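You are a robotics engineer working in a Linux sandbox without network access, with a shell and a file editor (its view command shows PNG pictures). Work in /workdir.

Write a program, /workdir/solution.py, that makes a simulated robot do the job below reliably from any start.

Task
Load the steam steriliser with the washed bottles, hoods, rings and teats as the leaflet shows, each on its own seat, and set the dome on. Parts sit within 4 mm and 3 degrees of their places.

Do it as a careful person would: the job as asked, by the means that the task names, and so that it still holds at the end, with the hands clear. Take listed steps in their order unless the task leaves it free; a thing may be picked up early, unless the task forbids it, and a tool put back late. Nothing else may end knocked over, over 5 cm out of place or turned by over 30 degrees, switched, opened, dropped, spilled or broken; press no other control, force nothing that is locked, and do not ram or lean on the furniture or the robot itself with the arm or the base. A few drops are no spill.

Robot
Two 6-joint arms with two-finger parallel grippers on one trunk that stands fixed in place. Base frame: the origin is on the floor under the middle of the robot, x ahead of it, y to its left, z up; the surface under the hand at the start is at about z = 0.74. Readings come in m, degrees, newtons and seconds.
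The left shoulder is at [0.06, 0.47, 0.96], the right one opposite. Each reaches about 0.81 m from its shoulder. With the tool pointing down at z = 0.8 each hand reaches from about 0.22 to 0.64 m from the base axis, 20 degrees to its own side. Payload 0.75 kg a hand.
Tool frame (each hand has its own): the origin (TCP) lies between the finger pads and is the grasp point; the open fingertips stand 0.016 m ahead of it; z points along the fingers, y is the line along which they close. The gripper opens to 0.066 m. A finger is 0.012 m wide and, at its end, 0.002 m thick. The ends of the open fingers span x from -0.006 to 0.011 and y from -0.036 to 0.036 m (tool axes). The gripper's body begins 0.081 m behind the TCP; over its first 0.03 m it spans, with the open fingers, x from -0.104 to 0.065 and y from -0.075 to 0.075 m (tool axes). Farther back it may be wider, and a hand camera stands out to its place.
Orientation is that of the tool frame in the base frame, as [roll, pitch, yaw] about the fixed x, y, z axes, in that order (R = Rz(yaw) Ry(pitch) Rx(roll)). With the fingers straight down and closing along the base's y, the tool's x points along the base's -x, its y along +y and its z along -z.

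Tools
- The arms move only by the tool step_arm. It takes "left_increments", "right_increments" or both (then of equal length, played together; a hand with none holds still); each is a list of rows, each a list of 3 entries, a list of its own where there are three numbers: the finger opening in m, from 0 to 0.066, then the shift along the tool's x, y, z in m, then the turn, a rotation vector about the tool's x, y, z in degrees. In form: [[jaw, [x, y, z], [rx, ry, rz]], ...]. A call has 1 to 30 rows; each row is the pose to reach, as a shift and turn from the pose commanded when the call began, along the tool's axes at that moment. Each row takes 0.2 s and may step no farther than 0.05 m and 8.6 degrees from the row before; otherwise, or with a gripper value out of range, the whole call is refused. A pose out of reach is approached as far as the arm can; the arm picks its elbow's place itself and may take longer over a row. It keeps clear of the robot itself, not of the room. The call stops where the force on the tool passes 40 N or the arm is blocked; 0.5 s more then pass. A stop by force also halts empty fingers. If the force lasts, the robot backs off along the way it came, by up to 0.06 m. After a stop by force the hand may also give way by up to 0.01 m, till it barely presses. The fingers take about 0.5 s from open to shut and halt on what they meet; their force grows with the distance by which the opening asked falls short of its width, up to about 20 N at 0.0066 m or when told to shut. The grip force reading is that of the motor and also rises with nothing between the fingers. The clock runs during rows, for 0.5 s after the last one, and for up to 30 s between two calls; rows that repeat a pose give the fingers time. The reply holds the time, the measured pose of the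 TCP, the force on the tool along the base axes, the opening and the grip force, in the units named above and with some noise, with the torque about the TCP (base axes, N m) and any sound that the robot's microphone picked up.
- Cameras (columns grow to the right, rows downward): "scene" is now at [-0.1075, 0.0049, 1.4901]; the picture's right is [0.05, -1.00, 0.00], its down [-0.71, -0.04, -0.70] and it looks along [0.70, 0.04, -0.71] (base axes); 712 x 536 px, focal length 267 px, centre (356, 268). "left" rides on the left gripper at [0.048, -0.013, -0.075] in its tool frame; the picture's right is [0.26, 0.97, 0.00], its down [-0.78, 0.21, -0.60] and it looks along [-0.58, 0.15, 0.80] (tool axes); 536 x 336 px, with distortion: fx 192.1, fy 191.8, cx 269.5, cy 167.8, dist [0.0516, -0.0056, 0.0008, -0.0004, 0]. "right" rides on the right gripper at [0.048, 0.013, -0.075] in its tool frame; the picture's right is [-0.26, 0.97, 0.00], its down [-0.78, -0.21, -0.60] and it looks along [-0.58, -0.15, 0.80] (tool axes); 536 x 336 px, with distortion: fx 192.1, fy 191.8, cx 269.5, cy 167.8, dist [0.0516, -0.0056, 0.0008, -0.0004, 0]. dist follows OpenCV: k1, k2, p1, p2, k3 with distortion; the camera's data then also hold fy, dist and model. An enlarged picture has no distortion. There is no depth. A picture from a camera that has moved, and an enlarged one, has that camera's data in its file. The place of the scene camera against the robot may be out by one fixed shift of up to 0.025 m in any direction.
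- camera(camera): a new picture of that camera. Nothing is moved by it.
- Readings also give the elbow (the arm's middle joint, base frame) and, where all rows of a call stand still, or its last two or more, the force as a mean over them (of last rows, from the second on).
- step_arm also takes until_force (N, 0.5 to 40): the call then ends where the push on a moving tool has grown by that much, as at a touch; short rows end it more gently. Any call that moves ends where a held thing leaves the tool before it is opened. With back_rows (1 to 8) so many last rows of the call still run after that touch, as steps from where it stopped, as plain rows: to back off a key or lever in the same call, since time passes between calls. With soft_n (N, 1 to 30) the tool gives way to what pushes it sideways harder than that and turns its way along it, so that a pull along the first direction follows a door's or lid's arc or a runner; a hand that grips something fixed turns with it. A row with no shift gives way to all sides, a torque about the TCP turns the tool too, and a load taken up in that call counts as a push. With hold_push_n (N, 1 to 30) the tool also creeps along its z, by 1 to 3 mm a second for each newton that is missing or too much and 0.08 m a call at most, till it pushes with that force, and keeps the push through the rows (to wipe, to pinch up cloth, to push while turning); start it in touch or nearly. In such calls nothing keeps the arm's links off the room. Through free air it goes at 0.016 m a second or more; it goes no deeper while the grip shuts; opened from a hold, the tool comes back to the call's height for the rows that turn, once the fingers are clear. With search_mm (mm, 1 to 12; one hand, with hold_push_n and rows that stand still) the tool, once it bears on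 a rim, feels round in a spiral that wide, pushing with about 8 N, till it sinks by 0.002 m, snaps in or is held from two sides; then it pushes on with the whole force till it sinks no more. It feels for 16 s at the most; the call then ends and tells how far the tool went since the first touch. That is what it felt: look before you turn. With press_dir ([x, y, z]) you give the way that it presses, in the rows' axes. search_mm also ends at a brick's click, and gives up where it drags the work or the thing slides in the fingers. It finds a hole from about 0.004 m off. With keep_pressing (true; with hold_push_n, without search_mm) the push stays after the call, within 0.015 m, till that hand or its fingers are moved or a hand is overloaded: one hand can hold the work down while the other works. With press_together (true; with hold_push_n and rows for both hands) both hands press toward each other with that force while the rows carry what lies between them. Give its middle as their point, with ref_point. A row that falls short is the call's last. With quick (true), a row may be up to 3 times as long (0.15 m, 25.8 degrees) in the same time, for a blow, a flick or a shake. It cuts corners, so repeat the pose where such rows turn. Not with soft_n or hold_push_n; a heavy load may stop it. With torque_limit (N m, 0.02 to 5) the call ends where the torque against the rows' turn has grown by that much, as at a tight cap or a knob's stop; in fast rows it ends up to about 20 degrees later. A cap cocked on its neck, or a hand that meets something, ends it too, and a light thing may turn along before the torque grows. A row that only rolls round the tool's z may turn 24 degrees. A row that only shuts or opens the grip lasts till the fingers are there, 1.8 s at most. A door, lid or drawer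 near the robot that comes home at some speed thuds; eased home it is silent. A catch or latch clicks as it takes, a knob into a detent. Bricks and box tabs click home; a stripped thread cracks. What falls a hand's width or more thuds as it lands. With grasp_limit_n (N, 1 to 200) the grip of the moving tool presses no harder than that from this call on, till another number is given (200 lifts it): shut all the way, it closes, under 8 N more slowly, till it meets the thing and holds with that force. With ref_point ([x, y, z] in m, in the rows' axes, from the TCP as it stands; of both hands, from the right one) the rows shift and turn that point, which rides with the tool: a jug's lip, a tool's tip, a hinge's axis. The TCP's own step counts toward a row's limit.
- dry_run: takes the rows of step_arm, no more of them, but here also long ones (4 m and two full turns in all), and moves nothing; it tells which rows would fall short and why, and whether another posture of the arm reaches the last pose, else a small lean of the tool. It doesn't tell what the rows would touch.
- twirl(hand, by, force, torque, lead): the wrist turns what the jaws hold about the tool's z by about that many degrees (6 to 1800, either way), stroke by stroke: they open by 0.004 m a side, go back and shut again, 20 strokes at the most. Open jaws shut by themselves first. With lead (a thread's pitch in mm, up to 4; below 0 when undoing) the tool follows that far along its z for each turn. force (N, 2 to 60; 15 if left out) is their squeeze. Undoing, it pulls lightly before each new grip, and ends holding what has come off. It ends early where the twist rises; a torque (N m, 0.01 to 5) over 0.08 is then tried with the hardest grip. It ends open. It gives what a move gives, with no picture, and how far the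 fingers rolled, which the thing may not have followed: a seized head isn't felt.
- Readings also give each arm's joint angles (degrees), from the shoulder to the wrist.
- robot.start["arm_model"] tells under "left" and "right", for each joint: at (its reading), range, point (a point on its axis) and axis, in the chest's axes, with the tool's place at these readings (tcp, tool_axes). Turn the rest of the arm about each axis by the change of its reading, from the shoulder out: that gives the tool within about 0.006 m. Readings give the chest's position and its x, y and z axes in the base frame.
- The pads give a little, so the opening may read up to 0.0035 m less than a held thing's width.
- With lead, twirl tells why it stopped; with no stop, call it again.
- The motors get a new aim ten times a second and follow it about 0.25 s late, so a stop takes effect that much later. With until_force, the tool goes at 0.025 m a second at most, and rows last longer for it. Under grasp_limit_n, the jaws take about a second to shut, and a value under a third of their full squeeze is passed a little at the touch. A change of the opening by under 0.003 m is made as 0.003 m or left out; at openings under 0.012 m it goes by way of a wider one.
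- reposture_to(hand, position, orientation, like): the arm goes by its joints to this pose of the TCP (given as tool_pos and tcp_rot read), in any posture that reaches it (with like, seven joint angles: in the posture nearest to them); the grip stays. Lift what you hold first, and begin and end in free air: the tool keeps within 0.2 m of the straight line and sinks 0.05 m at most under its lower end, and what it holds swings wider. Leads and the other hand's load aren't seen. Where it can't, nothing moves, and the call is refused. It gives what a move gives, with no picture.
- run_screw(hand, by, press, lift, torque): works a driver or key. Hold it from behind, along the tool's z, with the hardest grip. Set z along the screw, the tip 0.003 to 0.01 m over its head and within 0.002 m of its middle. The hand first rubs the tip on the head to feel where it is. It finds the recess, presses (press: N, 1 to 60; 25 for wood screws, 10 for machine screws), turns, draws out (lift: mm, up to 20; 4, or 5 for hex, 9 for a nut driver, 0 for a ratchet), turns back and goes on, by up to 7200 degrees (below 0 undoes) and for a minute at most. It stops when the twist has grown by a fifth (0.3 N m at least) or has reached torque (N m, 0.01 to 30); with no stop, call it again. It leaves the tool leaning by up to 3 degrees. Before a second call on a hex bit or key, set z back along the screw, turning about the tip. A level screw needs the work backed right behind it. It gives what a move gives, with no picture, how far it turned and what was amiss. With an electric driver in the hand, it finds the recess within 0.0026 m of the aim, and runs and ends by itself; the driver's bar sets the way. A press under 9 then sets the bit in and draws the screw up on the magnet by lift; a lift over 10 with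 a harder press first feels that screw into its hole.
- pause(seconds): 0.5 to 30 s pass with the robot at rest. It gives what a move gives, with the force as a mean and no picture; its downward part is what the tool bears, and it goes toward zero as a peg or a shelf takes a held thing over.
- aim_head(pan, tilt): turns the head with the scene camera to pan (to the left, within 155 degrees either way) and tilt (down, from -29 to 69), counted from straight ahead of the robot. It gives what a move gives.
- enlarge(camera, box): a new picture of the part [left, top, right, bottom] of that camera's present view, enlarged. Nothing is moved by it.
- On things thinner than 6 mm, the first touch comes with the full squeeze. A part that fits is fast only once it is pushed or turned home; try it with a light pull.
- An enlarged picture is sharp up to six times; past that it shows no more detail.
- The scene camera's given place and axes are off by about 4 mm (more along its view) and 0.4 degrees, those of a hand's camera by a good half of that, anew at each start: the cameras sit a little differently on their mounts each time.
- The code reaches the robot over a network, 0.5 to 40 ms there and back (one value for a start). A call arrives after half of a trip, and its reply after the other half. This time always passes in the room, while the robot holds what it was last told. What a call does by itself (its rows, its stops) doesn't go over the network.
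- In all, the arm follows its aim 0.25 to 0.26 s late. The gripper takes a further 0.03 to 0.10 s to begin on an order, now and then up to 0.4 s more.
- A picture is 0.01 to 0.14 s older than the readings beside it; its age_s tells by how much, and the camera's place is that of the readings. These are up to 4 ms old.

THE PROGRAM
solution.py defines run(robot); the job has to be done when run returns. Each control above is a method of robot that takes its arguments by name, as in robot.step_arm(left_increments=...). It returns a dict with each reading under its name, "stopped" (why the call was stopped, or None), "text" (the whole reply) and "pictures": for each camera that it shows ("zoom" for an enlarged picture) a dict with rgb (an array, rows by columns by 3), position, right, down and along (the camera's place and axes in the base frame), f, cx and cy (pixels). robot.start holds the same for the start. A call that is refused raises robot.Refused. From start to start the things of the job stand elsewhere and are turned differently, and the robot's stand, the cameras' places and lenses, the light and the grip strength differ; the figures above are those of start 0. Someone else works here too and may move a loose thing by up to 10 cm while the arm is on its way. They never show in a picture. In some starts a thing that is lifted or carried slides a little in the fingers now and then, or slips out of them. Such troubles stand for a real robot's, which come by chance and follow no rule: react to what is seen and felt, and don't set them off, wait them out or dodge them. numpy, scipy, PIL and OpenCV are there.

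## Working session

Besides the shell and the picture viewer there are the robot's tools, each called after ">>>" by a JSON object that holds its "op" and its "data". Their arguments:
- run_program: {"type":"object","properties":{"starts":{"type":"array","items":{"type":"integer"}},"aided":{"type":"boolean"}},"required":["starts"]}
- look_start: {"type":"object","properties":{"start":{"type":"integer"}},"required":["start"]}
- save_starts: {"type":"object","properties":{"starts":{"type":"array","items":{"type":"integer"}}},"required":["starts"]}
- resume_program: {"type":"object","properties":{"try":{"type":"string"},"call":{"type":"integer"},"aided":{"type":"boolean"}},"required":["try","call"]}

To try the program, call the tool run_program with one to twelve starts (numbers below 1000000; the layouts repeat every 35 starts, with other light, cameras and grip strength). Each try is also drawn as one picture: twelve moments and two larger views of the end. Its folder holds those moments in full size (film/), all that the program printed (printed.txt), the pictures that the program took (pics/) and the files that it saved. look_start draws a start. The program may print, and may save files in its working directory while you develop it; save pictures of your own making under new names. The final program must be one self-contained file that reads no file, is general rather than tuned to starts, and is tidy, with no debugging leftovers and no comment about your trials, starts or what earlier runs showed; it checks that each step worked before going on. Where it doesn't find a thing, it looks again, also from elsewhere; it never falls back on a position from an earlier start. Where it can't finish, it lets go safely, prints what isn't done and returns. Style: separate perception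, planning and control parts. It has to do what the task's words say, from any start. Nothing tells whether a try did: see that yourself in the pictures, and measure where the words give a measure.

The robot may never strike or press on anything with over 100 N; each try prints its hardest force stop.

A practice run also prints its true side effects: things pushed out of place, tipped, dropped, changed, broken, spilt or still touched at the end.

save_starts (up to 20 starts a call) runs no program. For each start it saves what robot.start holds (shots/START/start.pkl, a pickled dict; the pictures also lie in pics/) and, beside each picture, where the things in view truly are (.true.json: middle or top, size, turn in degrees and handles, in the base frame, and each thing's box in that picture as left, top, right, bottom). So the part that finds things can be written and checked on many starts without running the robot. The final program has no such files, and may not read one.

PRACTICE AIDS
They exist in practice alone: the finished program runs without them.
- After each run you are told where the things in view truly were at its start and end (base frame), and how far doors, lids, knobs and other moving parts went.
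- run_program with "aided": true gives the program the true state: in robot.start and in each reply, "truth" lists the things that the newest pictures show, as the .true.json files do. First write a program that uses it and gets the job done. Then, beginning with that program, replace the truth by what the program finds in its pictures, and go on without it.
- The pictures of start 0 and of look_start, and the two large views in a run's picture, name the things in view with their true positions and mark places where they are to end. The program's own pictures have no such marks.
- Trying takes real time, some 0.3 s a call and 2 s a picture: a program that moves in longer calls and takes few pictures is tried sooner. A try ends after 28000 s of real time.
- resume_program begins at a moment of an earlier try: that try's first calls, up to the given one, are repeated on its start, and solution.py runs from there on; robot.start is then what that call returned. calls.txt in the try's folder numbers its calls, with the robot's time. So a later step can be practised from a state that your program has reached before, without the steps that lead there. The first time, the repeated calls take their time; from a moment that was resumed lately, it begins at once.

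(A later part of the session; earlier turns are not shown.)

```bash
cd /workdir && cat src/25_things.py src/27_robot.py
```

```text
# =====================================================================================
# The things of the job (mm, from each thing's foot)
# =====================================================================================

TABLE = 0.74
TRAY = TABLE + 4 * MM
FLOOR = 60.2                    # the steriliser's floor
FLANGE = FLOOR + 98.0           # the ledge on its post
PADS = [polar(71.43, angle)[:2] for angle in range(0, 360, 90)]
PEGS = [polar(71.43, angle)[:2] for angle in range(45, 360, 90)]
DISCS = [polar(63, angle)[:2] for angle in range(0, 360, 90)]
COLLARS = [polar(65, angle)[:2] for angle in range(45, 360, 90)]

# shape: all edges; mark: the round ones, to search by; bulk: cylinders (x, y, z0, z1, r) to keep clear of;
# period: the turn after which it looks the same (0 if round); ground: the height at which it is looked for.
Kind = namedtuple("Kind", "name shape mark bulk period ground count handling")
# width, height: where the fingers take it; squeeze: N; lift: how far it must rise to be free of its seat;
# stages: (height over the seat, sideways tolerance) at which it is lined up on the way down; soft: it gives in a grip.
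Handling = namedtuple("Handling", "width height squeeze lift stages soft", defaults=[False])


def make_kind(name, shape, bulk, handling, mark=None, period=0, ground=TRAY, count=4):
    return Kind(name, shape, mark or shape, np.array(bulk, float) * MM, period, ground, count, handling)


def steriliser_kind():
    pad = [(0, 0), (20.38, 0), (20.38, 5.1), (17.3, 8.1), (0, 8.1)]
    peg = [(0, 0), (13.44, 0), (13.44, 7.2), (4.85, 20.5), (3.9, 50), (0, 50)]
    post = [(0, 0), (8.8, 0), (8.8, 85.7), (19.83, 96), (19.83, 98), (0, 98)]
    turned = [([(r, FLOOR + z) for r, z in profile], centre)
              for profile, centres in ((pad, PADS), (peg, PEGS), (post, [(0, 0)])) for centre in centres]
    rim = [Circle(111.97, FLOOR + 8, BRIGHT, spacing=6), Circle(107.07, FLOOR + 8, BRIGHT, (-1, 0), spacing=6)]
    features = [*rim, Block([(6, FLANGE), (6, FLOOR + 120), (3, FLOOR + 125)], GREEN, 1.5),
                *(Circle(20.5 + 10.61 * i, FLOOR, LINE, spacing=6) for i in range(8)),
                *(Lathe(profile, GREEN, centre) for profile, centre in turned)]
    opaque = [*solid([(107.07, FLOOR), (107.07, FLOOR + 8)], hollow=True), *solid([(6, FLANGE), (6, 180)]),
              *solid([(110, 0), (110, FLOOR - 1)]), *(row for profile, centre in turned for row in solid(profile, centre))]
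    bulk = [(0, 0, 0, FLOOR + 8, 116), (0, 0, FLOOR, 185, 8.8), (0, 0, FLOOR, FLANGE, 20),
            *((*centre, FLOOR, FLOOR + 50, 5) for centre in PEGS), *((*centre, FLOOR, FLOOR + 15, 12) for centre in PEGS)]
    mark = Shape([Circle(107.07, FLOOR + 8, WHITE, (-1, 0)), rim[0], Lathe(turned[-1][0], GREEN)])
    return make_kind("steriliser", Shape(features, opaque), bulk, None, mark, 90, TABLE, 1)


def rack_kind():
    plate = [(0, 0), (90, 0), (90, 4), (0, 4)]
    disc = [(0, 4), (17.9, 4), (17.9, 9), (15.1, 12), (0, 12)]
    collar = [(13, 4), (15.93, 4), (15.93, 9.6), (12, 9.6), (12, 4), (13, 4)]
    features = [Lathe(plate, GREEN, spacing=5), Block([(11.9, 4), (11.9, 45)], DARK), Block([(6.7, 45), (6.7, 45.01)], DARK),
                *(Lathe(disc, WHITE, centre) for centre in DISCS), *(Lathe(collar, WHITE, centre) for centre in COLLARS)]
    opaque = [*solid(plate), *solid([(12, 4), (12, 44)]), *(row for centre in DISCS for row in solid(disc, centre))]
    bulk = [(0, 0, 0, 4, 90), (0, 0, 4, 45, 14), *((*centre, 4, 12, 18) for centre in DISCS),
            *((*centre, 4, 9.7, 16) for centre in COLLARS)]
    return make_kind("rack", Shape(features, opaque), bulk, Handling(23.8, 32, 200, 29, [(34, 1.2), (12, 1.0), (2, 1.5)]),
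                     Shape(features[:1]), 90, TABLE, 1)


def dome_kind():
    band = [(104, 0), (105.8, 0), (105.8, 14), (102.8, 14), (102.8, 0), (104, 0)]
    knob = [(0, 160), (13.65, 160), (16.7, 184), (15, 187), (0, 187)]
    shape = Shape([Lathe(band, GREEN, spacing=6), Lathe(knob, GREEN, spacing=2)], solid(knob))
    stages = [(160, 3.0), (110, 2.0), (96, 1.2), (52, 1.5), (12, 1.5), (2, 2.0)]
    return make_kind("dome", shape, [(0, 0, 0, 160, 106), (0, 0, 160, 187, 16.9)], Handling(32, 173, 200, 152, stages),
                     None, 0, TABLE, 1)


def hood_kind():
    features = [Circle(24.7, 0, PURPLE, (1, -1), face=(1, 0)), Circle(24.7, 8.8, PURPLE, (-1, 1), face=(1, 0)),
                Circle(24.7, 8.8, LILAC, (1, 1), spacing=6, face=(-1, 0.01)),
                Circle(22.1, 8.8, LILAC, (-1, 0), spacing=6, face=(-1, 0.01))]
    shape = Shape(features, clear=solid([(24.7, 0), (23.5, 30), (14, 47)]))
    return make_kind("hood", shape, [(0, 0, 0, 36, 25), (0, 0, 36, 47, 20)], Handling(49, 22, 10, 9, [(11, 1.5), (1.5, 1.5)]),
                     Shape(features[:2]))


def bottle_kind():
    features = [Circle(radius, height, PURPLE, (0, way), face=(1, 0))
                for radius, height, way in ((25.7, 21.9, -1), (26.55, 32.5, 1), (26.55, 82.9, -1), (26.55, 87.7, 1))]
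    shape = Shape(features, clear=solid([(17.5, 0), (17.5, 14), (26.5, 27), (26.5, 92)]))
    return make_kind("bottle", shape, [(0, 0, 0, 20, 19), (0, 0, 20, 92, 26.5)],
                     Handling(53, 76, 12, 54, [(58, 3.0), (16, 1.5), (2, 1.5)]))


def ring_kind():
    profile = [(0, 0), (23.25, 0), (23.25, 11), (21.3, 11), (21.3, 19.5), (20.45, 20.4), (0, 20.4)]
    shape = Shape([Lathe(profile, PURPLE), Circle(13.67, 20.4, BRIGHT, (-1, 0))], solid(profile))
    return make_kind("ring", shape, [(0, 0, 0, 20.4, 23.25)], Handling(46.5, 10, 12, 9, [(11, 1.5), (1.5, 1.5)]))


def teat_kind():
    profile = [(0, 3.65), (18.25, 3.65), (18.25, 6.3), (12.2, 6.3), (12.2, 18.4), (11.5, 20), (4.9, 27.5), (4.95, 34.3),
               (5.73, 37.7), (3.7, 41.3), (0, 42)]
    bulk = [(0, 0, 0, 6.3, 18.25), (0, 0, 6.3, 23, 12.2), (0, 0, 23, 42, 6)]
    return make_kind("teat", Shape([Lathe(profile, AMBER, spacing=2)], solid(profile)), bulk,
                     Handling(24.4, 16, 8, 5, [(6, 0.8), (1, 1.0)], soft=True))


STERILISER, RACK, DOME = steriliser_kind(), rack_kind(), dome_kind()
HOOD, BOTTLE, RING, TEAT = hood_kind(), bottle_kind(), ring_kind(), teat_kind()

# The leaflet's steps: what is placed, what carries its seats, where these lie, and the height of its foot.
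LEAFLET = [
    (HOOD, STERILISER, PADS, FLOOR),
    (BOTTLE, STERILISER, PEGS, FLOOR),
    (RACK, STERILISER, [(0, 0)], FLANGE),
    (RING, RACK, DISCS, 4.0),
    (TEAT, RACK, COLLARS, 6.0),
    (DOME, STERILISER, [(0, 0)], FLOOR),
]
SEATED = np.array([3.2, 2.5, 3.0, 2.5])     # the most that a thing may miss its seat by, as `miss` tells it


class Thing(Frame):
    """A thing in the room; it rides on a hand while held and on its carrier once seated."""

    def __init__(self, kind, local, parent=None, shape=None):
        super().__init__(local, parent)
        self.kind, self.shape = kind, shape or kind.shape
        self.squash = 1.0       # how far a grip has narrowed it along its y axis

    def sits_on(self, seat):
        off = inverse(seat) @ self.place
        turn = abs(wrap(bearing(off[:3, 0]), self.kind.period)) if self.kind.period else 0.0
        return bool(np.all([norm(off[:2, 3]) / MM, abs(off[2, 3]) / MM, tilt_of(off), turn] < SEATED))


class Room(list):
    """The things whose places are known."""

    def of_kind(self, kind):
        return [thing for thing in self if thing.kind is kind]

    def seats(self, kind):
        """The poses in which things of this kind are to end, each with its carrier."""
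        return [(carrier.place @ pose(np.array([*spot, height]) * MM), carrier)
                for placed, carrying, spots, height in LEAFLET if placed is kind
                for carrier in self.of_kind(carrying) for spot in spots]

    def is_seated(self, thing):
        return any(thing.sits_on(seat) for seat, _ in self.seats(thing.kind))

    def loose(self, kind):
        return [thing for thing in self.of_kind(kind) if not self.is_seated(thing)]

    def free_seats(self, kind):
        return [seat for seat, _ in self.seats(kind) if not any(thing.sits_on(seat) for thing in self.of_kind(kind))]

    def undone(self):
        """For each step of the leaflet that is not finished: the kind and how many of it are not seated."""
        counts = [(kind, kind.count - sum(map(self.is_seated, self.of_kind(kind)))) for kind, *_ in LEAFLET]
        return [(kind, count) for kind, count in counts if count]

    def settle(self, thing):
        """Let a thing that was seen on a seat rest level on it and ride on its carrier."""
        for seat, carrier in self.seats(thing.kind):
            if thing.sits_on(seat):
                thing.attach(None)
                thing.local = upright([*thing.position[:2], seat[2, 3]], bearing(thing.place[:3, 0]))
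                thing.attach(carrier)


# =====================================================================================
# The robot: its hand, its joints, and the errors of both
# =====================================================================================

SIDES = ("left", "right")
WIDE_OPEN = 0.066
PAD = np.array([3.5, 0.0, 12.0]) * MM       # where the fingers touch what they hold, in the tool's frame
DOWN = np.diag([-1.0, 1.0, -1.0])
# The hand as stacks of rectangles (z, x0, x1, y0, y1) in mm; a finger's y counts outward from the opening.
FINGER = [(16, -1.6, 8.6, 0, 2.2), (-30, -17.6, 19, 4.4, 21), (-50, -25, 31, 6, 29), (-81, -20, 24, 6, 29)]
HAND_BODY = [
    [(-81, -18, 20, -75, 75), (-104, -20, 22, -75, 75)],
    [(-81, -18, 20, -42, 42), (-104, -34, 36, -42, 42)],
    [(-104, -32, 32, -32, 32), (-230, -32, 32, -32, 32)],
    [(-96, -108, -30, -23, 23), (-145, -113, -30, -23, 23)],
]
HAND_CAMERA = [(-68, 46, 60, 5, 23), (-80, 42, 66, 4, 25), (-100, 30, 58, 4, 25)]      # mirrored on the left hand


def tool_axes(yaw, tilt):
    """Fingers down, closing level, and pointing by `tilt` toward the bearing `yaw`."""
    return rot([0, 0, yaw]) @ rot([0, -tilt, 0]) @ DOWN


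def tool_yaw(place):
    return bearing(place[:3, 1]) - 90


def prisms(stack):
    corners = [[(x, y, z) for x in (x0, x1) for y in (y0, y1)] for z, x0, x1, y0, y1 in stack]
    return [np.array([lower, upper], float) * MM for lower, upper in zip(corners, corners[1:])]


def finger_prisms(opening):
    return [(prism + [0, opening / 2, 0]) * [1, side, 1] for prism in prisms(FINGER) for side in (-1, 1)]


def hand_prisms(side, opening):
    camera = [prism * [1, -1 if side == "left" else 1, 1] for prism in prisms(HAND_CAMERA)]
    return finger_prisms(opening) + camera + [prism for stack in HAND_BODY for prism in prisms(stack)]


@functools.lru_cache(maxsize=None)
def hand_points(side, opening, spacing=10 * MM):
    """Points over the surface of the hand."""
    points = []
    for prism in hand_prisms(side, opening):
        corners = prism.reshape(2, 2, 2, 3)
        counts = [2 + int(np.abs(np.diff(corners, axis=axis)).max() / spacing) for axis in range(3)]
        shares = np.stack(np.meshgrid(*(np.linspace(0, 1, count) for count in counts)), -1).reshape(-1, 3)
        shares = shares[np.any(shares % 1 == 0, 1)]
        weights = np.stack([1 - shares, shares], -1)
        points.append(np.einsum("ni,nj,nk,ijkc->nc", weights[:, 0], weights[:, 1], weights[:, 2], corners))
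    return np.concatenate(points)


def fingertip_shape(opening):
    """The edges of the fingers' ends as the hand's own camera sees them."""
    edges = [((-17.6, 4.35, -30), (-1.6, 0, 15), (-1, 0, 0)), ((-0.6, 0, 16), (7.6, 0, 15.9), (0, 0, 1)),
             ((8.6, 2.2, 15), (13.8, 12.6, -10), (1, 0.5, 0.3))]
    out = np.array([[0, 1, 0], [0, 1, 0], [0, 0, 0]]) * opening / 2 / MM
    return Shape([Wire([(np.array(edge) + out) * [1, side, 1] for edge in edges for side in (-1, 1)], DARK)])


class Chain:
    """The joints of one arm: turret, shoulder, elbow, forearm roll, wrist pitch and wrist roll."""

    OFFSETS = np.array([[0, 0, 0], [0, 0, 0], [0.0595, 0, 0.3], [0, 0, 0.2], [0, 0, 0.1], [0, 0, 0.1047]])
    HAND, UPPER, FORE = 0.1997, math.hypot(0.0595, 0.3), 0.3
    MASSES = [(1, (0.02, 0, 0.2), 0.8), (2, (0, 0, 0.1), 0.33), (3, (0, 0, 0.06), 0.41), (4, (0, 0, 0.04), 0.12),
              (5, (-0.015, 0, -0.015), 0.55)]
    USUAL_TORQUES = np.array([1.0, 6.0, 3.0, 0.5, 0.5, 0.1])

    def __init__(self, side, start):
        model, used = start["arm_model"][side], [0, 1, 3, 4, 5, 6]
        self.shoulder = np.array(model["point"][1]) + start["chest position"]
        self.limits = np.array(model["range"], float)[used]
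        self.sign = math.copysign(1, model["axis"][0][2])
        self.axes = np.array([[0, 0, self.sign], [0, 1, 0], [0, 1, 0], [0, 0, self.sign], [0, 1, 0], [0, 0, self.sign]])

    def links(self, joints):
        """The poses of the six links and of the tool."""
        links = [pose(self.shoulder)]
        for offset, axis, angle in zip(self.OFFSETS, self.axes, joints):
            links.append(links[-1] @ pose(offset, rot(axis * angle)))
        return np.array(links[1:] + [links[-1] @ pose([0, 0, self.HAND - self.OFFSETS[-1, 2]])])

    def stretch(self, place):
        """Distance from the shoulder to the wrist."""
        return norm(place[:3, 3] - self.HAND * place[:3, 2] - self.shoulder)

    def joints(self, place):
        """Joint angles for a pose of the tool, elbow up; a pose out of reach gives a straight arm."""
        wrist = place[:3, 3] - self.HAND * place[:3, 2] - self.shoulder
        bend = math.acos(np.clip((wrist @ wrist - self.UPPER**2 - self.FORE**2) / (2 * self.UPPER * self.FORE), -1, 1))
        lean = (math.atan2(math.hypot(*wrist[:2]), wrist[2])
                - math.atan2(self.FORE * math.sin(bend), self.UPPER + self.FORE * math.cos(bend)))
        crank = math.atan2(self.OFFSETS[2, 0], self.OFFSETS[2, 2])
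        rest = (rot([0, 0, bearing(wrist)]) @ rot([0, math.degrees(lean + bend), 0])).T @ place[:3, :3]
        return np.degrees([self.sign * math.atan2(wrist[1], wrist[0]), lean - crank, bend + crank,
                           self.sign * math.atan2(rest[1, 2], rest[0, 2]), math.acos(np.clip(rest[2, 2], -1, 1)),
                           self.sign * math.atan2(rest[2, 1], -rest[2, 0])])

    @staticmethod
    def cramped(joints, slack=0.0):
        """Whether the wrist is so straight, or so far bent back, that the forearm would have to whirl."""
        return joints[4] < 16 + slack or abs(joints[3]) > 125 - slack

    def joint_axes(self, links):
        return np.einsum("jab,jb->ja", links[:6, :3, :3], self.axes)

    def loads(self, links):
        """Gravity's torque on each joint, as a share of what is usual for that joint."""
        moments = np.zeros((6, 3))
        for link, centre, mass in self.MASSES:
            moments[:link + 1] += 9.81 * mass * (apply(links[link], centre) - links[:link + 1, :3, 3])
        axes = self.joint_axes(links)
        return (moments[:, 0] * axes[:, 1] - moments[:, 1] * axes[:, 0]) / self.USUAL_TORQUES


class Calibration:
    """Kalman filter for how far the hand truly lies from where the motors read it.

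    Its unknowns have unit variance: a small shift and turn of every link, an offset, a sag and a wobble of
    every joint, and a rest that holds only near the posture in which it was seen.
    """

    BASE, LINK, REST = doubt(15, 15, 0.4, 0.5), doubt(1.5, 1.5, 0.3, 0.3), doubt(1.0, 1.0, 0.2, 0.2)
    OFFSET, SAG, WOBBLE = 2.0, np.array([0, 1.0, 1.0, 1.0, 1.0, 0.3]), 0.7
    REST_FADES_OVER = 40.0

    def __init__(self, chain):
        self.chain = chain
        self.seen_at = np.zeros(6)
        size = self.slopes(self.seen_at).shape[1]
        self.mean, self.covariance = np.zeros(size), np.eye(size)

    def slopes(self, joints):
        """The twist of the tool that each unknown causes."""
        links = self.chain.links(joints)
        frames = np.r_[[pose(self.chain.shoulder)], links]
        levers = np.radians(links[-1, :3, 3] - frames[:, :3, 3])
        spatial = np.zeros((len(frames), 6, 6))
        spatial[:, :3, :3] = spatial[:, 3:, 3:] = frames[:, :3, :3]
        spatial[:, :3, 3:] = np.cross(frames[:, :3, :3], levers[:, :, None], axis=1)
        turns = np.einsum("jab,jb->aj", spatial[1:7, :, 3:], self.chain.axes)
        gains = (self.OFFSET, self.SAG * self.chain.loads(links),
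                 self.WOBBLE * np.sin(np.radians(joints)), self.WOBBLE * np.cos(np.radians(joints)))
        return np.hstack([spatial[0] @ self.BASE, *(spatial[1:] @ self.LINK), *(turns * gain for gain in gains), self.REST])

    def belief(self, joints):
        """Mean and covariance of the unknowns in this posture."""
        keep = np.ones(len(self.mean))
        keep[-6:] = 0.98 * math.exp(-norm(joints - self.seen_at) / self.REST_FADES_OVER)
        return self.mean * keep, self.covariance * np.outer(keep, keep) + np.diag(1 - keep**2)

    def error(self, joints):
        return self.slopes(joints) @ self.belief(joints)[0]

    def doubt(self, joints):
        slopes = self.slopes(joints)
        return np.linalg.cholesky(slopes @ self.belief(joints)[1] @ slopes.T)

    def learn(self, joints, fit):
        """Take in a fit of the tool's pose that was made with doubt(joints) as its unknowns."""
        mean, covariance = self.belief(joints)
        gain = covariance @ np.linalg.solve(self.doubt(joints), self.slopes(joints)).T
        self.mean = mean + gain @ fit.change
        self.covariance = covariance - gain @ (np.eye(6) - fit.covariance) @ gain.T
        self.seen_at = joints


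class Friction:
    """Kalman filters for how far each joint comes to rest from its command, by load and way of travel."""

    FIRST_GUESS = [[0, 0, -0.15, 0], [0, 0.6, -0.2, -0.4], [0, 0, -0.2, -0.2],
                   [0, 0.3, -0.25, 0], [0, -0.6, -0.25, 0], [0, 0, -0.3, 0]]
    SPREADS = np.array([0.5, 0.5, 0.15, 0.2])
    SCATTER = np.array([0.06, 0.15, 0.2, 0.2, 0.2, 0.2])

    def __init__(self):
        self.mean = np.array(self.FIRST_GUESS, float)
        self.covariance = np.tile(np.diag(self.SPREADS**2), (6, 1, 1))

    @staticmethod
    def features(loads, ways):
        return np.stack([np.ones(6), loads, ways, ways * np.abs(loads)], 1)

    def lag(self, loads, ways):
        return np.sum(self.mean * self.features(loads, ways), 1)

    def learn(self, loads, ways, lag, travel):
        for j, features in enumerate(self.features(loads, ways)):
            drift = self.SCATTER[j] * (0.5 + min(travel / 20, 1.0))
            self.covariance[j] += np.diag([drift, 0.1 * drift, 0.2 * drift, 0]) ** 2
            if ways[j]:
                gain = self.covariance[j] @ features / (features @ self.covariance[j] @ features + self.SCATTER[j] ** 2)
                self.mean[j] += gain * (lag[j] - self.mean[j] @ features)
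                self.covariance[j] -= np.outer(gain, features @ self.covariance[j])
```

```bash
cd /workdir && cat src/30_fitting.py
```

```text
# =====================================================================================
# Perception: fitting shapes to pictures
# =====================================================================================

EDGE_NOISE = 1.0    # pixels; generous, since neighbouring edge points err alike
Fit = namedtuple("Fit", "local change covariance found expected")


def camera_pose(data):
    axes = np.array([data["right"], data["down"], data["along"]]).T
    return pose(data["position"], Rotation.from_matrix(axes).as_matrix())


class Picture:
    """A picture with its lens and the frame of the camera that took it."""

    def __init__(self, data, camera):
        self.camera = camera
        self.rgb = cv2.GaussianBlur(np.asarray(data["rgb"], np.float32), (0, 0), 0.7)
        self.size = np.array(self.rgb.shape[1::-1])
        self.focal = np.array([data["f"], data.get("fy", data["f"])], float)
        self.centre = np.array([data["cx"], data["cy"]], float) - 0.5
        self.distortion = np.array(data.get("dist", np.zeros(5)), float)
        self.covered = np.zeros(self.rgb.shape[:2], np.uint8)

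    def project(self, points):
        """Pixels of points given in the camera's frame."""
        flat = points[..., :2] / np.maximum(points[..., 2:], 1e-3)
        if self.distortion.any():
            x, y = np.moveaxis(flat, -1, 0)
            k1, k2, p1, p2, k3 = self.distortion
            r2 = np.minimum(x * x + y * y, 4.0)
            gain = 1 + r2 * (k1 + r2 * (k2 + r2 * k3))
            flat = np.stack([x * gain + 2 * p1 * x * y + p2 * (r2 + 2 * x * x),
                             y * gain + p1 * (r2 + 2 * y * y) + 2 * p2 * x * y], -1)
        return flat * self.focal + self.centre

    def sample(self, pixels):
        """Colours at a two-dimensional array of pixel places."""
        return cv2.remap(self.rgb, pixels.astype(np.float32), None, cv2.INTER_LINEAR, borderMode=cv2.BORDER_REPLICATE)

    def shows(self, pixels, border=3):
        inside = np.all((pixels >= border) & (pixels <= self.size - 1 - border), -1)
        column, row = np.moveaxis(np.clip(pixels, 0, self.size - 1).astype(int), -1, 0)
        return inside & (self.covered[row, column] == 0)

    def cover(self, points):
        """Leave out the part of the picture behind a convex body."""
        points = apply(inverse(self.camera.place), points)
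        points = points[points[:, 2] > 5 * MM]
        if len(points) > 2:
            hull = cv2.convexHull(np.clip(self.project(points), -9000, 9000).astype(np.int32))
            cv2.fillConvexPoly(self.covered, hull, 1)
            cv2.polylines(self.covered, [hull], True, 1, 5)


def in_line(one, other, eye):
    """Whether two things may overlap as seen from the eye."""
    rays = [apply(thing.place, thing.shape.middle) - eye for thing in (one, other)]
    lengths = [norm(ray) for ray in rays]
    widths = [math.asin(1.2 * thing.shape.radius / length) if length > 1.2 * thing.shape.radius else math.pi
              for thing, length in zip((one, other), lengths)]
    return math.acos(np.clip(rays[0] @ rays[1] / lengths[0] / lengths[1], -1, 1)) < sum(widths)


class Outline:
    """The edge points of a thing that a picture should show, with the other things in the way."""

    def __init__(self, picture, thing, others=(), most=None):
        self.picture, self.thing = picture, thing
        place, eye = self.place(), picture.camera.position
        own_eye = np.linalg.inv(place)[:3, 3]
        edges = thing.shape.edges(own_eye)
        index = np.flatnonzero(edges.facing)
        seen = apply(place, edges.points[index])
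        index = index[(seen[:, 2] > 10 * MM) & picture.shows(picture.project(seen))]
        index = index[~hidden_by(thing.shape.opaque, edges.points[index], own_eye)]
        for other in others:
            if len(index) and other is not thing and in_line(thing, other, eye):
                into = inverse(other.place)
                index = index[~hidden_by(other.shape.body, apply(into @ thing.place, edges.points[index]), apply(into, eye))]
        if most and len(index) > most:
            index = index[np.linspace(0, len(index) - 1, most).astype(int)]
        self.points, self.kinds = edges.points[index], edges.kinds[index]
        self.pixels = self.project()
        along, out = (picture.project(apply(place, self.points + 0.1 * MM * way[index])) - self.pixels
                      for way in (edges.tangents, edges.outward))
        normals = along[:, ::-1] * [1, -1] / np.maximum(np.linalg.norm(along, axis=1, keepdims=True), 1e-9)
        self.normals = normals * np.where(np.sum(normals * out, 1, keepdims=True) < 0, -1, 1)

    def __len__(self):
        return len(self.points)

    def place(self):
        return inverse(self.picture.camera.place) @ self.thing.place * [1, self.thing.squash, 1, 1]

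    def project(self):
        return self.picture.project(apply(self.place(), self.points))

    def evidence(self, pixels, gap=2.0):
        """How well (-1 to 1) the colours either side of each edge point agree, for rows of shifted outlines."""
        weights = CONTRASTS[self.kinds]
        inner, outer = (self.picture.sample(pixels + side * gap * self.normals) + 8 for side in (-1, 1))
        step = np.einsum("mnc,nc->mn", np.log(inner / outer), (weights[:, :3] / weights[:, 3:]).astype(np.float32))
        return np.clip(step, -1, 1) * (self.kinds != LINE) * self.picture.shows(pixels)

    def match(self, reach):
        """Look across each edge for the like edge in the picture: its offset in pixels and how sure it is."""
        step = 0.5 if reach <= 6 else 1.0
        gap, half = int(2 / step), int(1 / step)
        offsets = np.arange(-int(reach / step) - gap - 1, int(reach / step) + gap + 2) * step
        sideways = self.normals[:, None, ::-1] * [1, -1]
        track = self.pixels[:, None] + offsets[:, None] * self.normals[:, None]
        colours = sum(self.picture.sample(track + side * sideways) for side in (-1, 0, 1)) / 3
        weights = CONTRASTS[self.kinds]
        level = np.sum(np.log(colours + 8) * weights[:, None, :3], -1) / weights[:, 3:]
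        before, here, after = level[:, :-2 * gap], level[:, gap:-gap], level[:, 2 * gap:]
        slope = np.linalg.norm(colours[:, 2 * half:] - colours[:, :-2 * half], axis=2)[:, gap - half:half - gap]
        line = (self.kinds == LINE)[:, None]
        strength = np.where(line, before + after - 2 * here, slope)
        sure = np.clip(np.where(line, np.minimum(before, after) - here, before - after), 0, 1)
        offsets = offsets[gap + 1:-gap - 1]
        left, mid, right = strength[:, :-2], strength[:, 1:-1], strength[:, 2:]
        sure = sure[:, 1:-1] * ((mid >= left) & (mid > right))
        merit = sure * np.sqrt(np.maximum(mid, 0)) * np.exp(-0.7 * (offsets / reach) ** 2)
        pick = np.arange(len(merit)), merit.argmax(1)
        bend = np.maximum(2 * mid[pick] - left[pick] - right[pick], 1e-6)
        return offsets[pick[1]] + step * np.clip((right[pick] - left[pick]) / (2 * bend), -0.5, 0.5), sure[pick]


def rough_change(outlines, slopes):
    """Search a grid along the unknowns that move the outlines most; also tells the grid's step in pixels."""
    stacked = np.concatenate(slopes)
    _, sizes, ways = np.linalg.svd(stacked.reshape(-1, stacked.shape[2]) / math.sqrt(len(stacked)), full_matrices=False)
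    count = min(3, int(np.sum(sizes > 1.5)))
    if count == 0:
        return np.zeros(stacked.shape[2]), 0.0
    step = max(2.0, (np.prod(5 * sizes[:count]) / 4000) ** (1 / count))
    axes = [np.arange(-int(2.5 * size / step + 0.5), int(2.5 * size / step + 0.5) + 1) * step / size for size in sizes[:count]]
    changes = np.stack(np.meshgrid(*axes), -1).reshape(-1, count) @ ways[:count]
    score = sum(outline.evidence(outline.pixels + np.einsum("nak,mk->mna", slope, changes), max(2.0, 0.7 * step)).sum(1)
                for outline, slope in zip(outlines, slopes))
    return changes[np.argmax(score / len(stacked) - 0.01 * np.sum(changes**2, 1))], step


def locate(frame, unknowns, picture, shown, others):
    """Fit a frame (a thing, or what carries the camera) so that the things `shown` match the picture.

    `unknowns` are the twists by which the frame may be off. The frame itself is left as it was. The fit tells,
    for each thing shown, how many edge points were expected and how many were found where it puts them.
    """
    home, size = frame.local, unknowns.shape[1]

    def linearise(change, most=None):
        frame.local = twisted(home, unknowns @ change)
        outlines = {thing: Outline(picture, thing, others, most) for thing in shown}
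        outlines = [outline for outline in outlines.values() if len(outline)]
        moves = []
        for unit in np.eye(size):
            frame.local = twisted(home, unknowns @ (change + 1e-3 * unit))
            moves.append([(outline.project() - outline.pixels) / 1e-3 for outline in outlines])
        frame.local = home
        return outlines, [np.stack(move, -1) for move in zip(*moves)]

    nothing = Fit(home, np.zeros(size), np.eye(size), dict.fromkeys(shown, 0), dict.fromkeys(shown, 0))
    outlines, slopes = linearise(nothing.change, max(20, 200 // max(len(shown), 1)))
    if not outlines:
        return nothing
    change, step = rough_change(outlines, slopes)
    for reach in [reach for reach in (18, 12, 8) if reach < 3 * step] + [5, 3, 2]:
        outlines, slopes = linearise(change)
        if not outlines:
            return nothing
        offsets, sure = np.concatenate([outline.match(reach) for outline in outlines], axis=1)
        across = np.concatenate([np.einsum("nak,na->nk", slope, o.normals) for o, slope in zip(outlines, slopes)])
        scale, update = max(0.5, reach / 4), np.zeros(size)
        for width in (2 * scale, 1.5 * scale, scale, scale):
            weight = sure**2 / (1 + ((offsets - across @ update) / width) ** 2) ** 2 / max(EDGE_NOISE, scale) ** 2
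            information = across.T @ (weight[:, None] * across) + np.eye(size)
            update = np.linalg.solve(information, across.T @ (weight * offsets) - change)
        change = change + update
    hits = np.split((sure > 0.4) & (np.abs(offsets - across @ update) < 1.2), np.cumsum([len(o) for o in outlines]))
    return Fit(twisted(home, unknowns @ change), change, np.linalg.inv(information),
               {**nothing.found, **{o.thing: int(hit[o.kinds != LILAC].sum()) for o, hit in zip(outlines, hits)}},
               {**nothing.expected, **{o.thing: int(np.sum(o.kinds != LILAC)) for o in outlines}})


def support(fit):
    """The share of the expected edge points that a fit found."""
    return sum(fit.found.values()) / max(sum(fit.expected.values()), 12)


def scan(picture, kind, region, height, rotation=None, step=3 * MM, tile=20):
    """Places in a region (x0, y0, x1, y1) where the picture looks like a thing of this kind, best first."""
    xs, ys = (np.arange(region[axis], region[axis + 2], step) for axis in (0, 1))
    score = np.zeros((len(xs), len(ys)), np.float32)
    into = inverse(picture.camera.place)
    for i, j in itertools.product(range(0, len(xs), tile), range(0, len(ys), tile)):
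        spots = np.stack(np.meshgrid(xs[i:i + tile], ys[j:j + tile], [height], indexing="ij"), -1).reshape(-1, 3)
        probe = Thing(kind, pose(spots.mean(0), rotation), shape=kind.mark)
        outline = Outline(picture, probe, most=48)
        if len(outline) >= 12:
            points = apply(outline.place(), outline.points) + ((spots - probe.position) @ into[:3, :3].T)[:, None]
            block = score[i:i + tile, j:j + tile]
            block[:] = (outline.evidence(picture.project(points), 2.5).sum(1) / max(len(outline), 30)).reshape(block.shape)
    peaks = np.argwhere((score >= cv2.dilate(score, np.ones((7, 7)))) & (score > 0.2))
    return sorted(((float(score[i, j]), pose([xs[i], ys[j], height], rotation)) for i, j in peaks), key=lambda peak: -peak[0])
```

```bash
cd /workdir && cat src/40_seeing.py
```

```text
# =====================================================================================
# Perception: what the cameras tell about the room and the hands
# =====================================================================================

WORKSPACE = (0.15, -0.52, 0.80, 0.72)       # x0, y0, x1, y1 of the table top that is searched
ENLARGEMENT = 4


def standing_doubt(thing, shift):
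    """How a thing at rest may be off."""
    return doubt(shift, 2, 3 if tilt_of(thing.place) > 2 else 0, 0.7 * shift if thing.kind.period else 0)


def grip_doubt(thing, slide):
    """How a held thing may be off, in the tool's axes: it slides and turns most readily between the pads."""
    return about(PAD - thing.local[:3, 3], np.diag([slide * MM, 0.8 * MM, slide * MM, 1.2, 1.5 * slide, 1.2]))


class Eyes:
    """Keeps the room, and the hands' calibrations, in step with the pictures."""

    def __init__(self, robot, arms, room):
        self.robot, self.arms, self.room = robot, arms, room
        self.overview = robot.start["pictures"]["scene"]
        self.scene_camera = Frame(camera_pose(self.overview))
        self.levelled = False

    def scene_picture(self, points):
        """Enlarged scene pictures round the points, joined into one, with the arms left out."""
        whole = Picture(self.overview, self.scene_camera)
        pixels = np.clip(whole.project(apply(inverse(self.scene_camera.place), points)), 0, whole.size)
        tile = whole.size // ENLARGEMENT
        counts = np.clip(np.ceil(np.ptp(pixels, axis=0) / tile), 1, ENLARGEMENT).astype(int)
        corner = np.clip((pixels.min(0) + pixels.max(0) - counts * tile) / 2, 0, whole.size - counts * tile).astype(int)
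        tiles = [[self.robot.enlarge(camera="scene", box=[int(edge) for edge in (*start, *(start + tile))])["pictures"]["zoom"]
                  for start in (corner + tile * [column, row] for column in range(counts[0]))] for row in range(counts[1])]
        joined = np.vstack([np.hstack([data["rgb"] for data in row]) for row in tiles])
        picture = Picture({**tiles[0][0], "rgb": joined}, self.scene_camera)
        ball = 45 * MM * np.r_[np.eye(3), -np.eye(3)]
        for arm in self.arms:
            for prism in hand_prisms(arm.side, arm.opening):
                picture.cover(apply(arm.tool.place, prism.reshape(-1, 3)))
            joints = arm.chain.links(arm.joints)[[1, 2, 4], :3, 3]
            for one, other in zip(joints, joints[1:]):
                picture.cover(np.r_[one + ball, other + ball])
        return picture

    def close_up(self, thing):
        return self.scene_picture([apply(thing.place, thing.shape.middle)])

    def hand_picture(self, arm):
        data = self.robot.camera(camera=arm.side)["pictures"][arm.side]
        picture = Picture(data, arm.camera)
        if not arm.mount_known and arm.held is None:
            fingers = Thing(None, np.eye(4), arm.tool, fingertip_shape(arm.opening))
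            unknowns = np.kron(np.eye(2), arm.camera.local[:3, :3]) @ doubt(1.3, 2.6, 0.15, 0.15)
            fit = locate(arm.camera, unknowns, picture, [fingers], [])
            if support(fit) > 0.7:
                arm.camera.local, arm.mount_known = fit.local, True
        for prism in finger_prisms(arm.opening):
            picture.cover(apply(arm.tool.place, prism.reshape(-1, 3)))
        return picture

    def orient(self, arm, picture, landmarks):
        """Find where the hand truly is from things whose places are known; tells whether that worked."""
        fit = locate(arm.tool, arm.calibration.doubt(arm.joints), picture, landmarks, self.room)
        trusted = support(fit) > 0.45 and sum(fit.found.values()) >= 25 and norm(fit.change) < 7
        if trusted:
            arm.calibration.learn(arm.joints, fit)
            arm.set_reading(arm.reading)
        return trusted

    def look(self, arm, unsure=None):
        """Take a hand picture and orient the hand by all that stands still, but for one thing."""
        picture = self.hand_picture(arm)
        self.orient(arm, picture, [thing for thing in self.room if thing not in (unsure, arm.held)])
        return picture

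    def refit(self, thing, picture, unknowns, least=0.4):
        """Correct a thing's place from a picture; tells whether it was seen."""
        fit = locate(thing, unknowns, picture, [thing], self.room)
        seen = support(fit) > least and norm(fit.change) < 5
        if seen:
            thing.local = fit.local
        return seen

    def see_in_hand(self, arm, picture):
        """Correct the place of a held thing; the dome's rim hangs too far below the hand's own camera."""
        thing = arm.held
        seen = self.refit(thing, picture, grip_doubt(thing, 1.5), 0.5) or self.refit(thing, picture, grip_doubt(thing, 6))
        if thing.kind is DOME:
            return self.refit(thing, self.close_up(thing), about(PAD - thing.local[:3, 3], doubt(0.3, 0.3, 2, 2)))
        return seen

    def see_at_rest(self, thing, picture):
        """Correct the place of a thing that has been let go: level, unless the picture clearly shows it askew."""
        yaw = 2 if thing.kind.period else 0
        level, askew = (locate(thing, unknowns, picture, [thing], self.room)
                        for unknowns in (doubt(1.5, 0.7, 0.5, yaw), doubt(4, 4, 6, yaw)))
        fit = askew if support(askew) > support(level) + 0.2 else level
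        if support(fit) > 0.35:
            thing.local = fit.local
        return support(fit) > 0.35

    def is_gone(self, thing, picture):
        """Whether the picture has a free view of a thing's place and does not show it there."""
        fit = locate(thing, doubt(1.5), picture, [thing], self.room)
        return fit.expected[thing] >= 20 and support(fit) < (0.2 if self.room.is_seated(thing) else 0.45)

    def missing(self, kind):
        return kind.count - len(self.room.of_kind(kind))

    def take_in(self, kind, picture, places, unknowns):
        """Add a thing at that one of the places where it fits the picture best, if it fits well."""
        thing, fits = Thing(kind, None), []
        for thing.local in places:
            fits.append(locate(thing, unknowns, picture, [thing], self.room))
        best = max(fits, key=support)
        if support(best) > 0.55:
            thing.local = best.local
            self.room.append(thing)
            self.room.settle(thing)

    def find(self, kind, picture):
        """Add the missing things of a kind that the picture shows upright, on free ground or on their seats."""
        unknowns = doubt(3, 0 if self.levelled else 12, 0, 5 if kind.period else 0)
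        for _, place in scan(picture, kind, WORKSPACE, kind.ground)[:4 * self.missing(kind) + 8] if self.missing(kind) else []:
            crowded = any(norm(place[:2, 3] - other.position[:2]) < 0.8 * (kind.bulk[:, 4].max() + other.kind.bulk[:, 4].max())
                          for other in self.room)
            if self.missing(kind) and not crowded:
                yaws = range(-kind.period // 2, max(kind.period // 2, 1), 15)
                self.take_in(kind, picture, [upright(place[:3, 3], yaw) for yaw in yaws], unknowns)
        for seat in self.room.free_seats(kind):
            if self.missing(kind):
                self.take_in(kind, picture, [seat], unknowns / 2)

    def level_scene_camera(self, steriliser, picture):
        """Move the scene camera's frame so that the steriliser stands upright on the table."""
        self.refit(steriliser, picture, doubt(12, 12, 0.5, 2))
        standing = upright([*steriliser.position[:2], TABLE], bearing(steriliser.place[:3, 0]))
        self.scene_camera.local = standing @ inverse(steriliser.place) @ self.scene_camera.local
        steriliser.local, self.levelled = standing, True

    def survey(self):
        """Look over the whole table: forget the things that have gone, and find those that are missing."""
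        x0, y0, x1, y1 = WORKSPACE
        picture = self.scene_picture([(x, y, z) for x in (x0, x1) for y in (y0, y1) for z in (TABLE, TABLE + 0.1)])
        for thing in list(self.room):
            if self.is_gone(thing, picture):
                self.room.remove(thing)
        self.find(STERILISER, picture)
        if not self.levelled:
            if not self.room:
                raise Setback("the steriliser is not to be seen")
            self.level_scene_camera(self.room[0], picture)
        for kind in (DOME, RACK, RING, TEAT, BOTTLE, HOOD):
            self.find(kind, picture)
        return picture
```

```bash
cd /workdir && cat src/50_planning.py
```

```text
# =====================================================================================
# Planning: what goes where, in which grip, by which way
# =====================================================================================

# start and goal are poses of the thing, each turned so that the tool is at `pose @ grip`.
Move = namedtuple("Move", "cost arm thing grip start goal")
TILTS = (0, 10, 20, 30, 37, 44, 50, 56)
FINGER_PLAY = 6 * MM
TRAVEL_MARGIN = 9 * MM
# What must be kept clear of, as pillars (x, y, radius, top): the table, and the robot's own stand.
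SURROUNDINGS = [(0, 0, 9, TRAY), (-8.815, 0, 9, 0.835), (0.06, 0.47, 0.1, 0.99), (0.06, -0.47, 0.1, 0.99)]


def grip_of(kind, tilt):
    """The tool's pose in the frame of the thing that it holds."""
    axes = tool_axes(0, tilt)
    return pose(kind.handling.height * MM * UP - axes @ PAD, axes)


def open_width(kind):
    return min(WIDE_OPEN, kind.handling.width * MM + 2 * FINGER_PLAY)


def pillars_of(thing):
    x, y, z0, z1, radius = thing.kind.bulk.T
    foot, head = apply(thing.place, np.c_[x, y, z0]), apply(thing.place, np.c_[x, y, z1])
    top = np.maximum(foot[:, 2], head[:, 2]) + radius * norm(thing.place[:2, 2])
    return np.c_[(foot + head)[:, :2] / 2, radius + np.linalg.norm((head - foot)[:, :2], axis=1) / 2, top]


def bulk_points(kind):
    """Points over the undersides of a thing's cylinders."""
    return np.concatenate([revolve(share * radius, z0, 2 * np.pi * spread(2 * np.pi * share * radius, 10 * MM)) + [x, y, 0]
                           for x, y, z0, _, radius in kind.bulk for share in np.linspace(0, 1, 2 + int(radius / 0.012))])


def offsets(points, pillars, within):
    """For the pillars and points that come within a distance: which points, how far beside, and how far above."""
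    low, high = points.min(0), points.max(0)
    outside = np.linalg.norm(pillars[:, :2] - np.clip(pillars[:, :2], low[:2], high[:2]), axis=1) - pillars[:, 2]
    x, y, radius, top = pillars[(outside < within) & (low[2] - pillars[:, 3] < within)].T[:, :, None]
    near = points[:, 2] < top.max(initial=0) + within
    return near, np.hypot(points[near, 0] - x, points[near, 1] - y) - radius, points[near, 2] - top


def clearances(points, padding, pillars, within=30 * MM):
    """The least distance of the padded points from each pillar that is near."""
    near, beside, above = offsets(points, pillars, within)
    gaps = np.where(np.minimum(beside, above) > 0, np.hypot(beside, above), np.maximum(beside, above))
    return np.r_[(gaps - padding[near]).min(1, initial=within), within]


def lift_needed(points, pillars, margin):
    """How far the points must rise to clear the pillars by a margin."""
    _, beside, above = offsets(points, pillars, margin)
    return (margin - above[beside < margin]).max(initial=0.0)


class Planner:
    """Chooses moves and routes for the room as it is known."""

    def __init__(self, arms, room):
        self.arms, self.room = arms, room

    def pillars(self, without=None):
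        leaflet = [[thing.position[0] + 0.21 + 1, thing.position[1], 1, 1.02] for thing in self.room.of_kind(STERILISER)]
        return np.vstack([SURROUNDINGS, *leaflet, *(pillars_of(thing) for thing in self.room if thing is not without)])

    def next_seat(self, kind):
        """The free seat that is farthest from the left arm, which has to reach over the nearer ones."""
        return max(self.room.free_seats(kind), key=lambda seat: norm(seat[:3, 3] - self.arms[0].chain.shoulder))

    def stances(self, arm, kind, place, tilt, pillars):
        """The best few ways (cost, turned pose of the thing) to hold a thing that stands at a place."""
        grip, hand = grip_of(kind, tilt), hand_points(arm.side, open_width(kind))
        padding = np.interp(hand[:, 2], [-80 * MM, 10 * MM], [4 * MM, 0])
        ahead = bearing(place[:3, 3] - arm.chain.shoulder)
        options = []
        for yaw in bearing(place[:3, 0]) + np.arange(0, 360, kind.period or 10):
            aside, turned = abs(wrap(yaw - ahead)), upright(place[:3, 3], yaw)
            ends = [raised(turned @ grip, lift * MM) for lift in (0, kind.handling.lift + 10)]
            stretch = max(arm.chain.stretch(end) for end in ends)
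            if aside < 130 and stretch < 0.62:
                gaps = clearances(apply(ends[0], hand), padding, pillars)
                if gaps.min() > 0:
                    cost = (4 * np.exp(-gaps / (4 * MM)).sum() + 0.3 * (aside / 90) ** 2 + 0.2 * ((tilt - 15) / 30) ** 2
                            + math.exp((stretch - 0.595) / 0.015))
                    options.append((cost, turned, ends))
        reachable = (option[:2] for option in sorted(options, key=lambda option: option[0])
                     if all(arm.reaches(end, 6 * MM) for end in option[2]))
        return list(itertools.islice(reachable, 3))

    def moves(self, arm, starts, goal):
        """The ways for an arm to bring one of several like things, {thing: its pose}, to the goal."""
        kind = next(iter(starts)).kind
        for tilt in TILTS:
            gives = self.stances(arm, kind, goal, tilt, self.pillars(next(iter(starts)) if len(starts) == 1 else None))
            for thing in starts if gives else []:
                takes = self.stances(arm, kind, starts[thing], tilt, self.pillars(thing))
                for (take_cost, start), (give_cost, end) in itertools.product(takes, gives):
                    turn = abs(wrap(bearing(end[:3, 0]) - bearing(start[:3, 0]))) / 90
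                    yield Move(take_cost + give_cost + turn * (1.0 if kind.period else 0.1),
                               arm, thing, grip_of(kind, tilt), start, end)

    def direct_move(self, arms, starts, goal):
        """The best move for which there is a whole route, or None."""
        moves = sorted((move for arm in arms for move in self.moves(arm, starts, goal)), key=lambda move: move.cost)
        return next((move for move in moves[:60]
                     if self.route(move.arm, move.start @ move.grip, move.goal @ move.grip, TRAVEL_MARGIN + 6 * MM,
                                   move.thing, move.grip)[1]), None)

    def free_spots(self, thing):
        """Poses on the bare table to the right of the steriliser at which a thing has room."""
        base, radius = self.room.of_kind(STERILISER)[0].position, thing.kind.bulk[:, 4].max()
        others = self.pillars(thing)[1:]
        spots = [base + [x, y, 0] for x in np.arange(-0.115, 0.12, 0.015) for y in np.arange(-0.38, -0.1, 0.015)]
        return [upright(spot, bearing(thing.place[:3, 0])) for spot in spots
                if np.min(np.linalg.norm(others[:, :2] - spot[:2], axis=1) - others[:, 2]) > radius + 15 * MM]

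    def next_move(self, things, goal):
        """The move that seats one of the things, or else one that hands it on to the other arm by way of the table."""
        move = self.direct_move(self.arms, {thing: thing.place for thing in things}, goal)
        if move:
            return move
        for thing, (giver, taker) in itertools.product(things, itertools.permutations(self.arms)):
            for spot in sorted(self.free_spots(thing), key=lambda spot: norm(spot[:3, 3] - taker.chain.shoulder))[:12:3]:
                move = self.direct_move([giver], {thing: thing.place}, spot)
                if move and self.direct_move([taker], {thing: spot}, goal):
                    return move
        return None

    def viewpoint(self, move):
        """A pose of the tool, short of the thing, from which its camera sees it well."""
        short = move.start @ pose([-50 * MM, 0, 40 * MM])
        steep = short @ grip_of(move.thing.kind, min(20, 180 - tilt_of(move.grip)))
        return steep if move.arm.reaches(raised(steep, 40 * MM)) else short @ move.grip

    def route(self, arm, start, end, margin, load=None, grip=None):
        """Poses of the tool that lead up from the start and across to the lowest clear pose over the end.

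        The list is cut where the arm's reach ends; the second result tells whether it is whole.
        """
        body = hand_points(arm.side, arm.jaw if load is None else open_width(load.kind))
        if load is not None:
            body = np.r_[body, apply(inverse(grip), bulk_points(load.kind))]
        pillars = self.pillars(load)
        middle = between(start, end, 0.5)
        aside = [wrap(tool_yaw(place) - bearing(place[:3, 3] - arm.chain.shoulder)) for place in (start, middle, end)]
        if abs(wrap(aside[1] - (aside[0] + aside[2]) / 2)) > 90:
            middle = twisted(middle, np.r_[0, 0, 0, 0, 0, 180])
        count = 1 + int(norm(difference(end, start) / [0.03, 0.03, 1, 16, 16, 16]))
        across = [between(one, other, share) for one, other in ((start, middle), (middle, end))
                  for share in np.arange(count) / count] + [end]
        least = np.array([place[2, 3] + lift_needed(apply(place, body), pillars, margin) for place in across])
        for i, place in enumerate(across):
            while least[i] < 1.2 and arm.chain.cramped(arm.chain.joints(arm.reading_for(raised(place, least[i] - place[2, 3]))), 3):
                least[i] += 10 * MM
        least = np.max([least, np.r_[least[1:], 0], np.r_[0, least[:-1]]], 0)
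        heights = np.minimum(np.maximum.accumulate(least), np.maximum.accumulate(least[::-1])[::-1])
        path = [raised(place, height - place[2, 3]) for place, height in zip(across, heights)]
        path = path[:1] + list(itertools.takewhile(arm.reaches, path[1:]))
        return path, len(path) == len(across)
```

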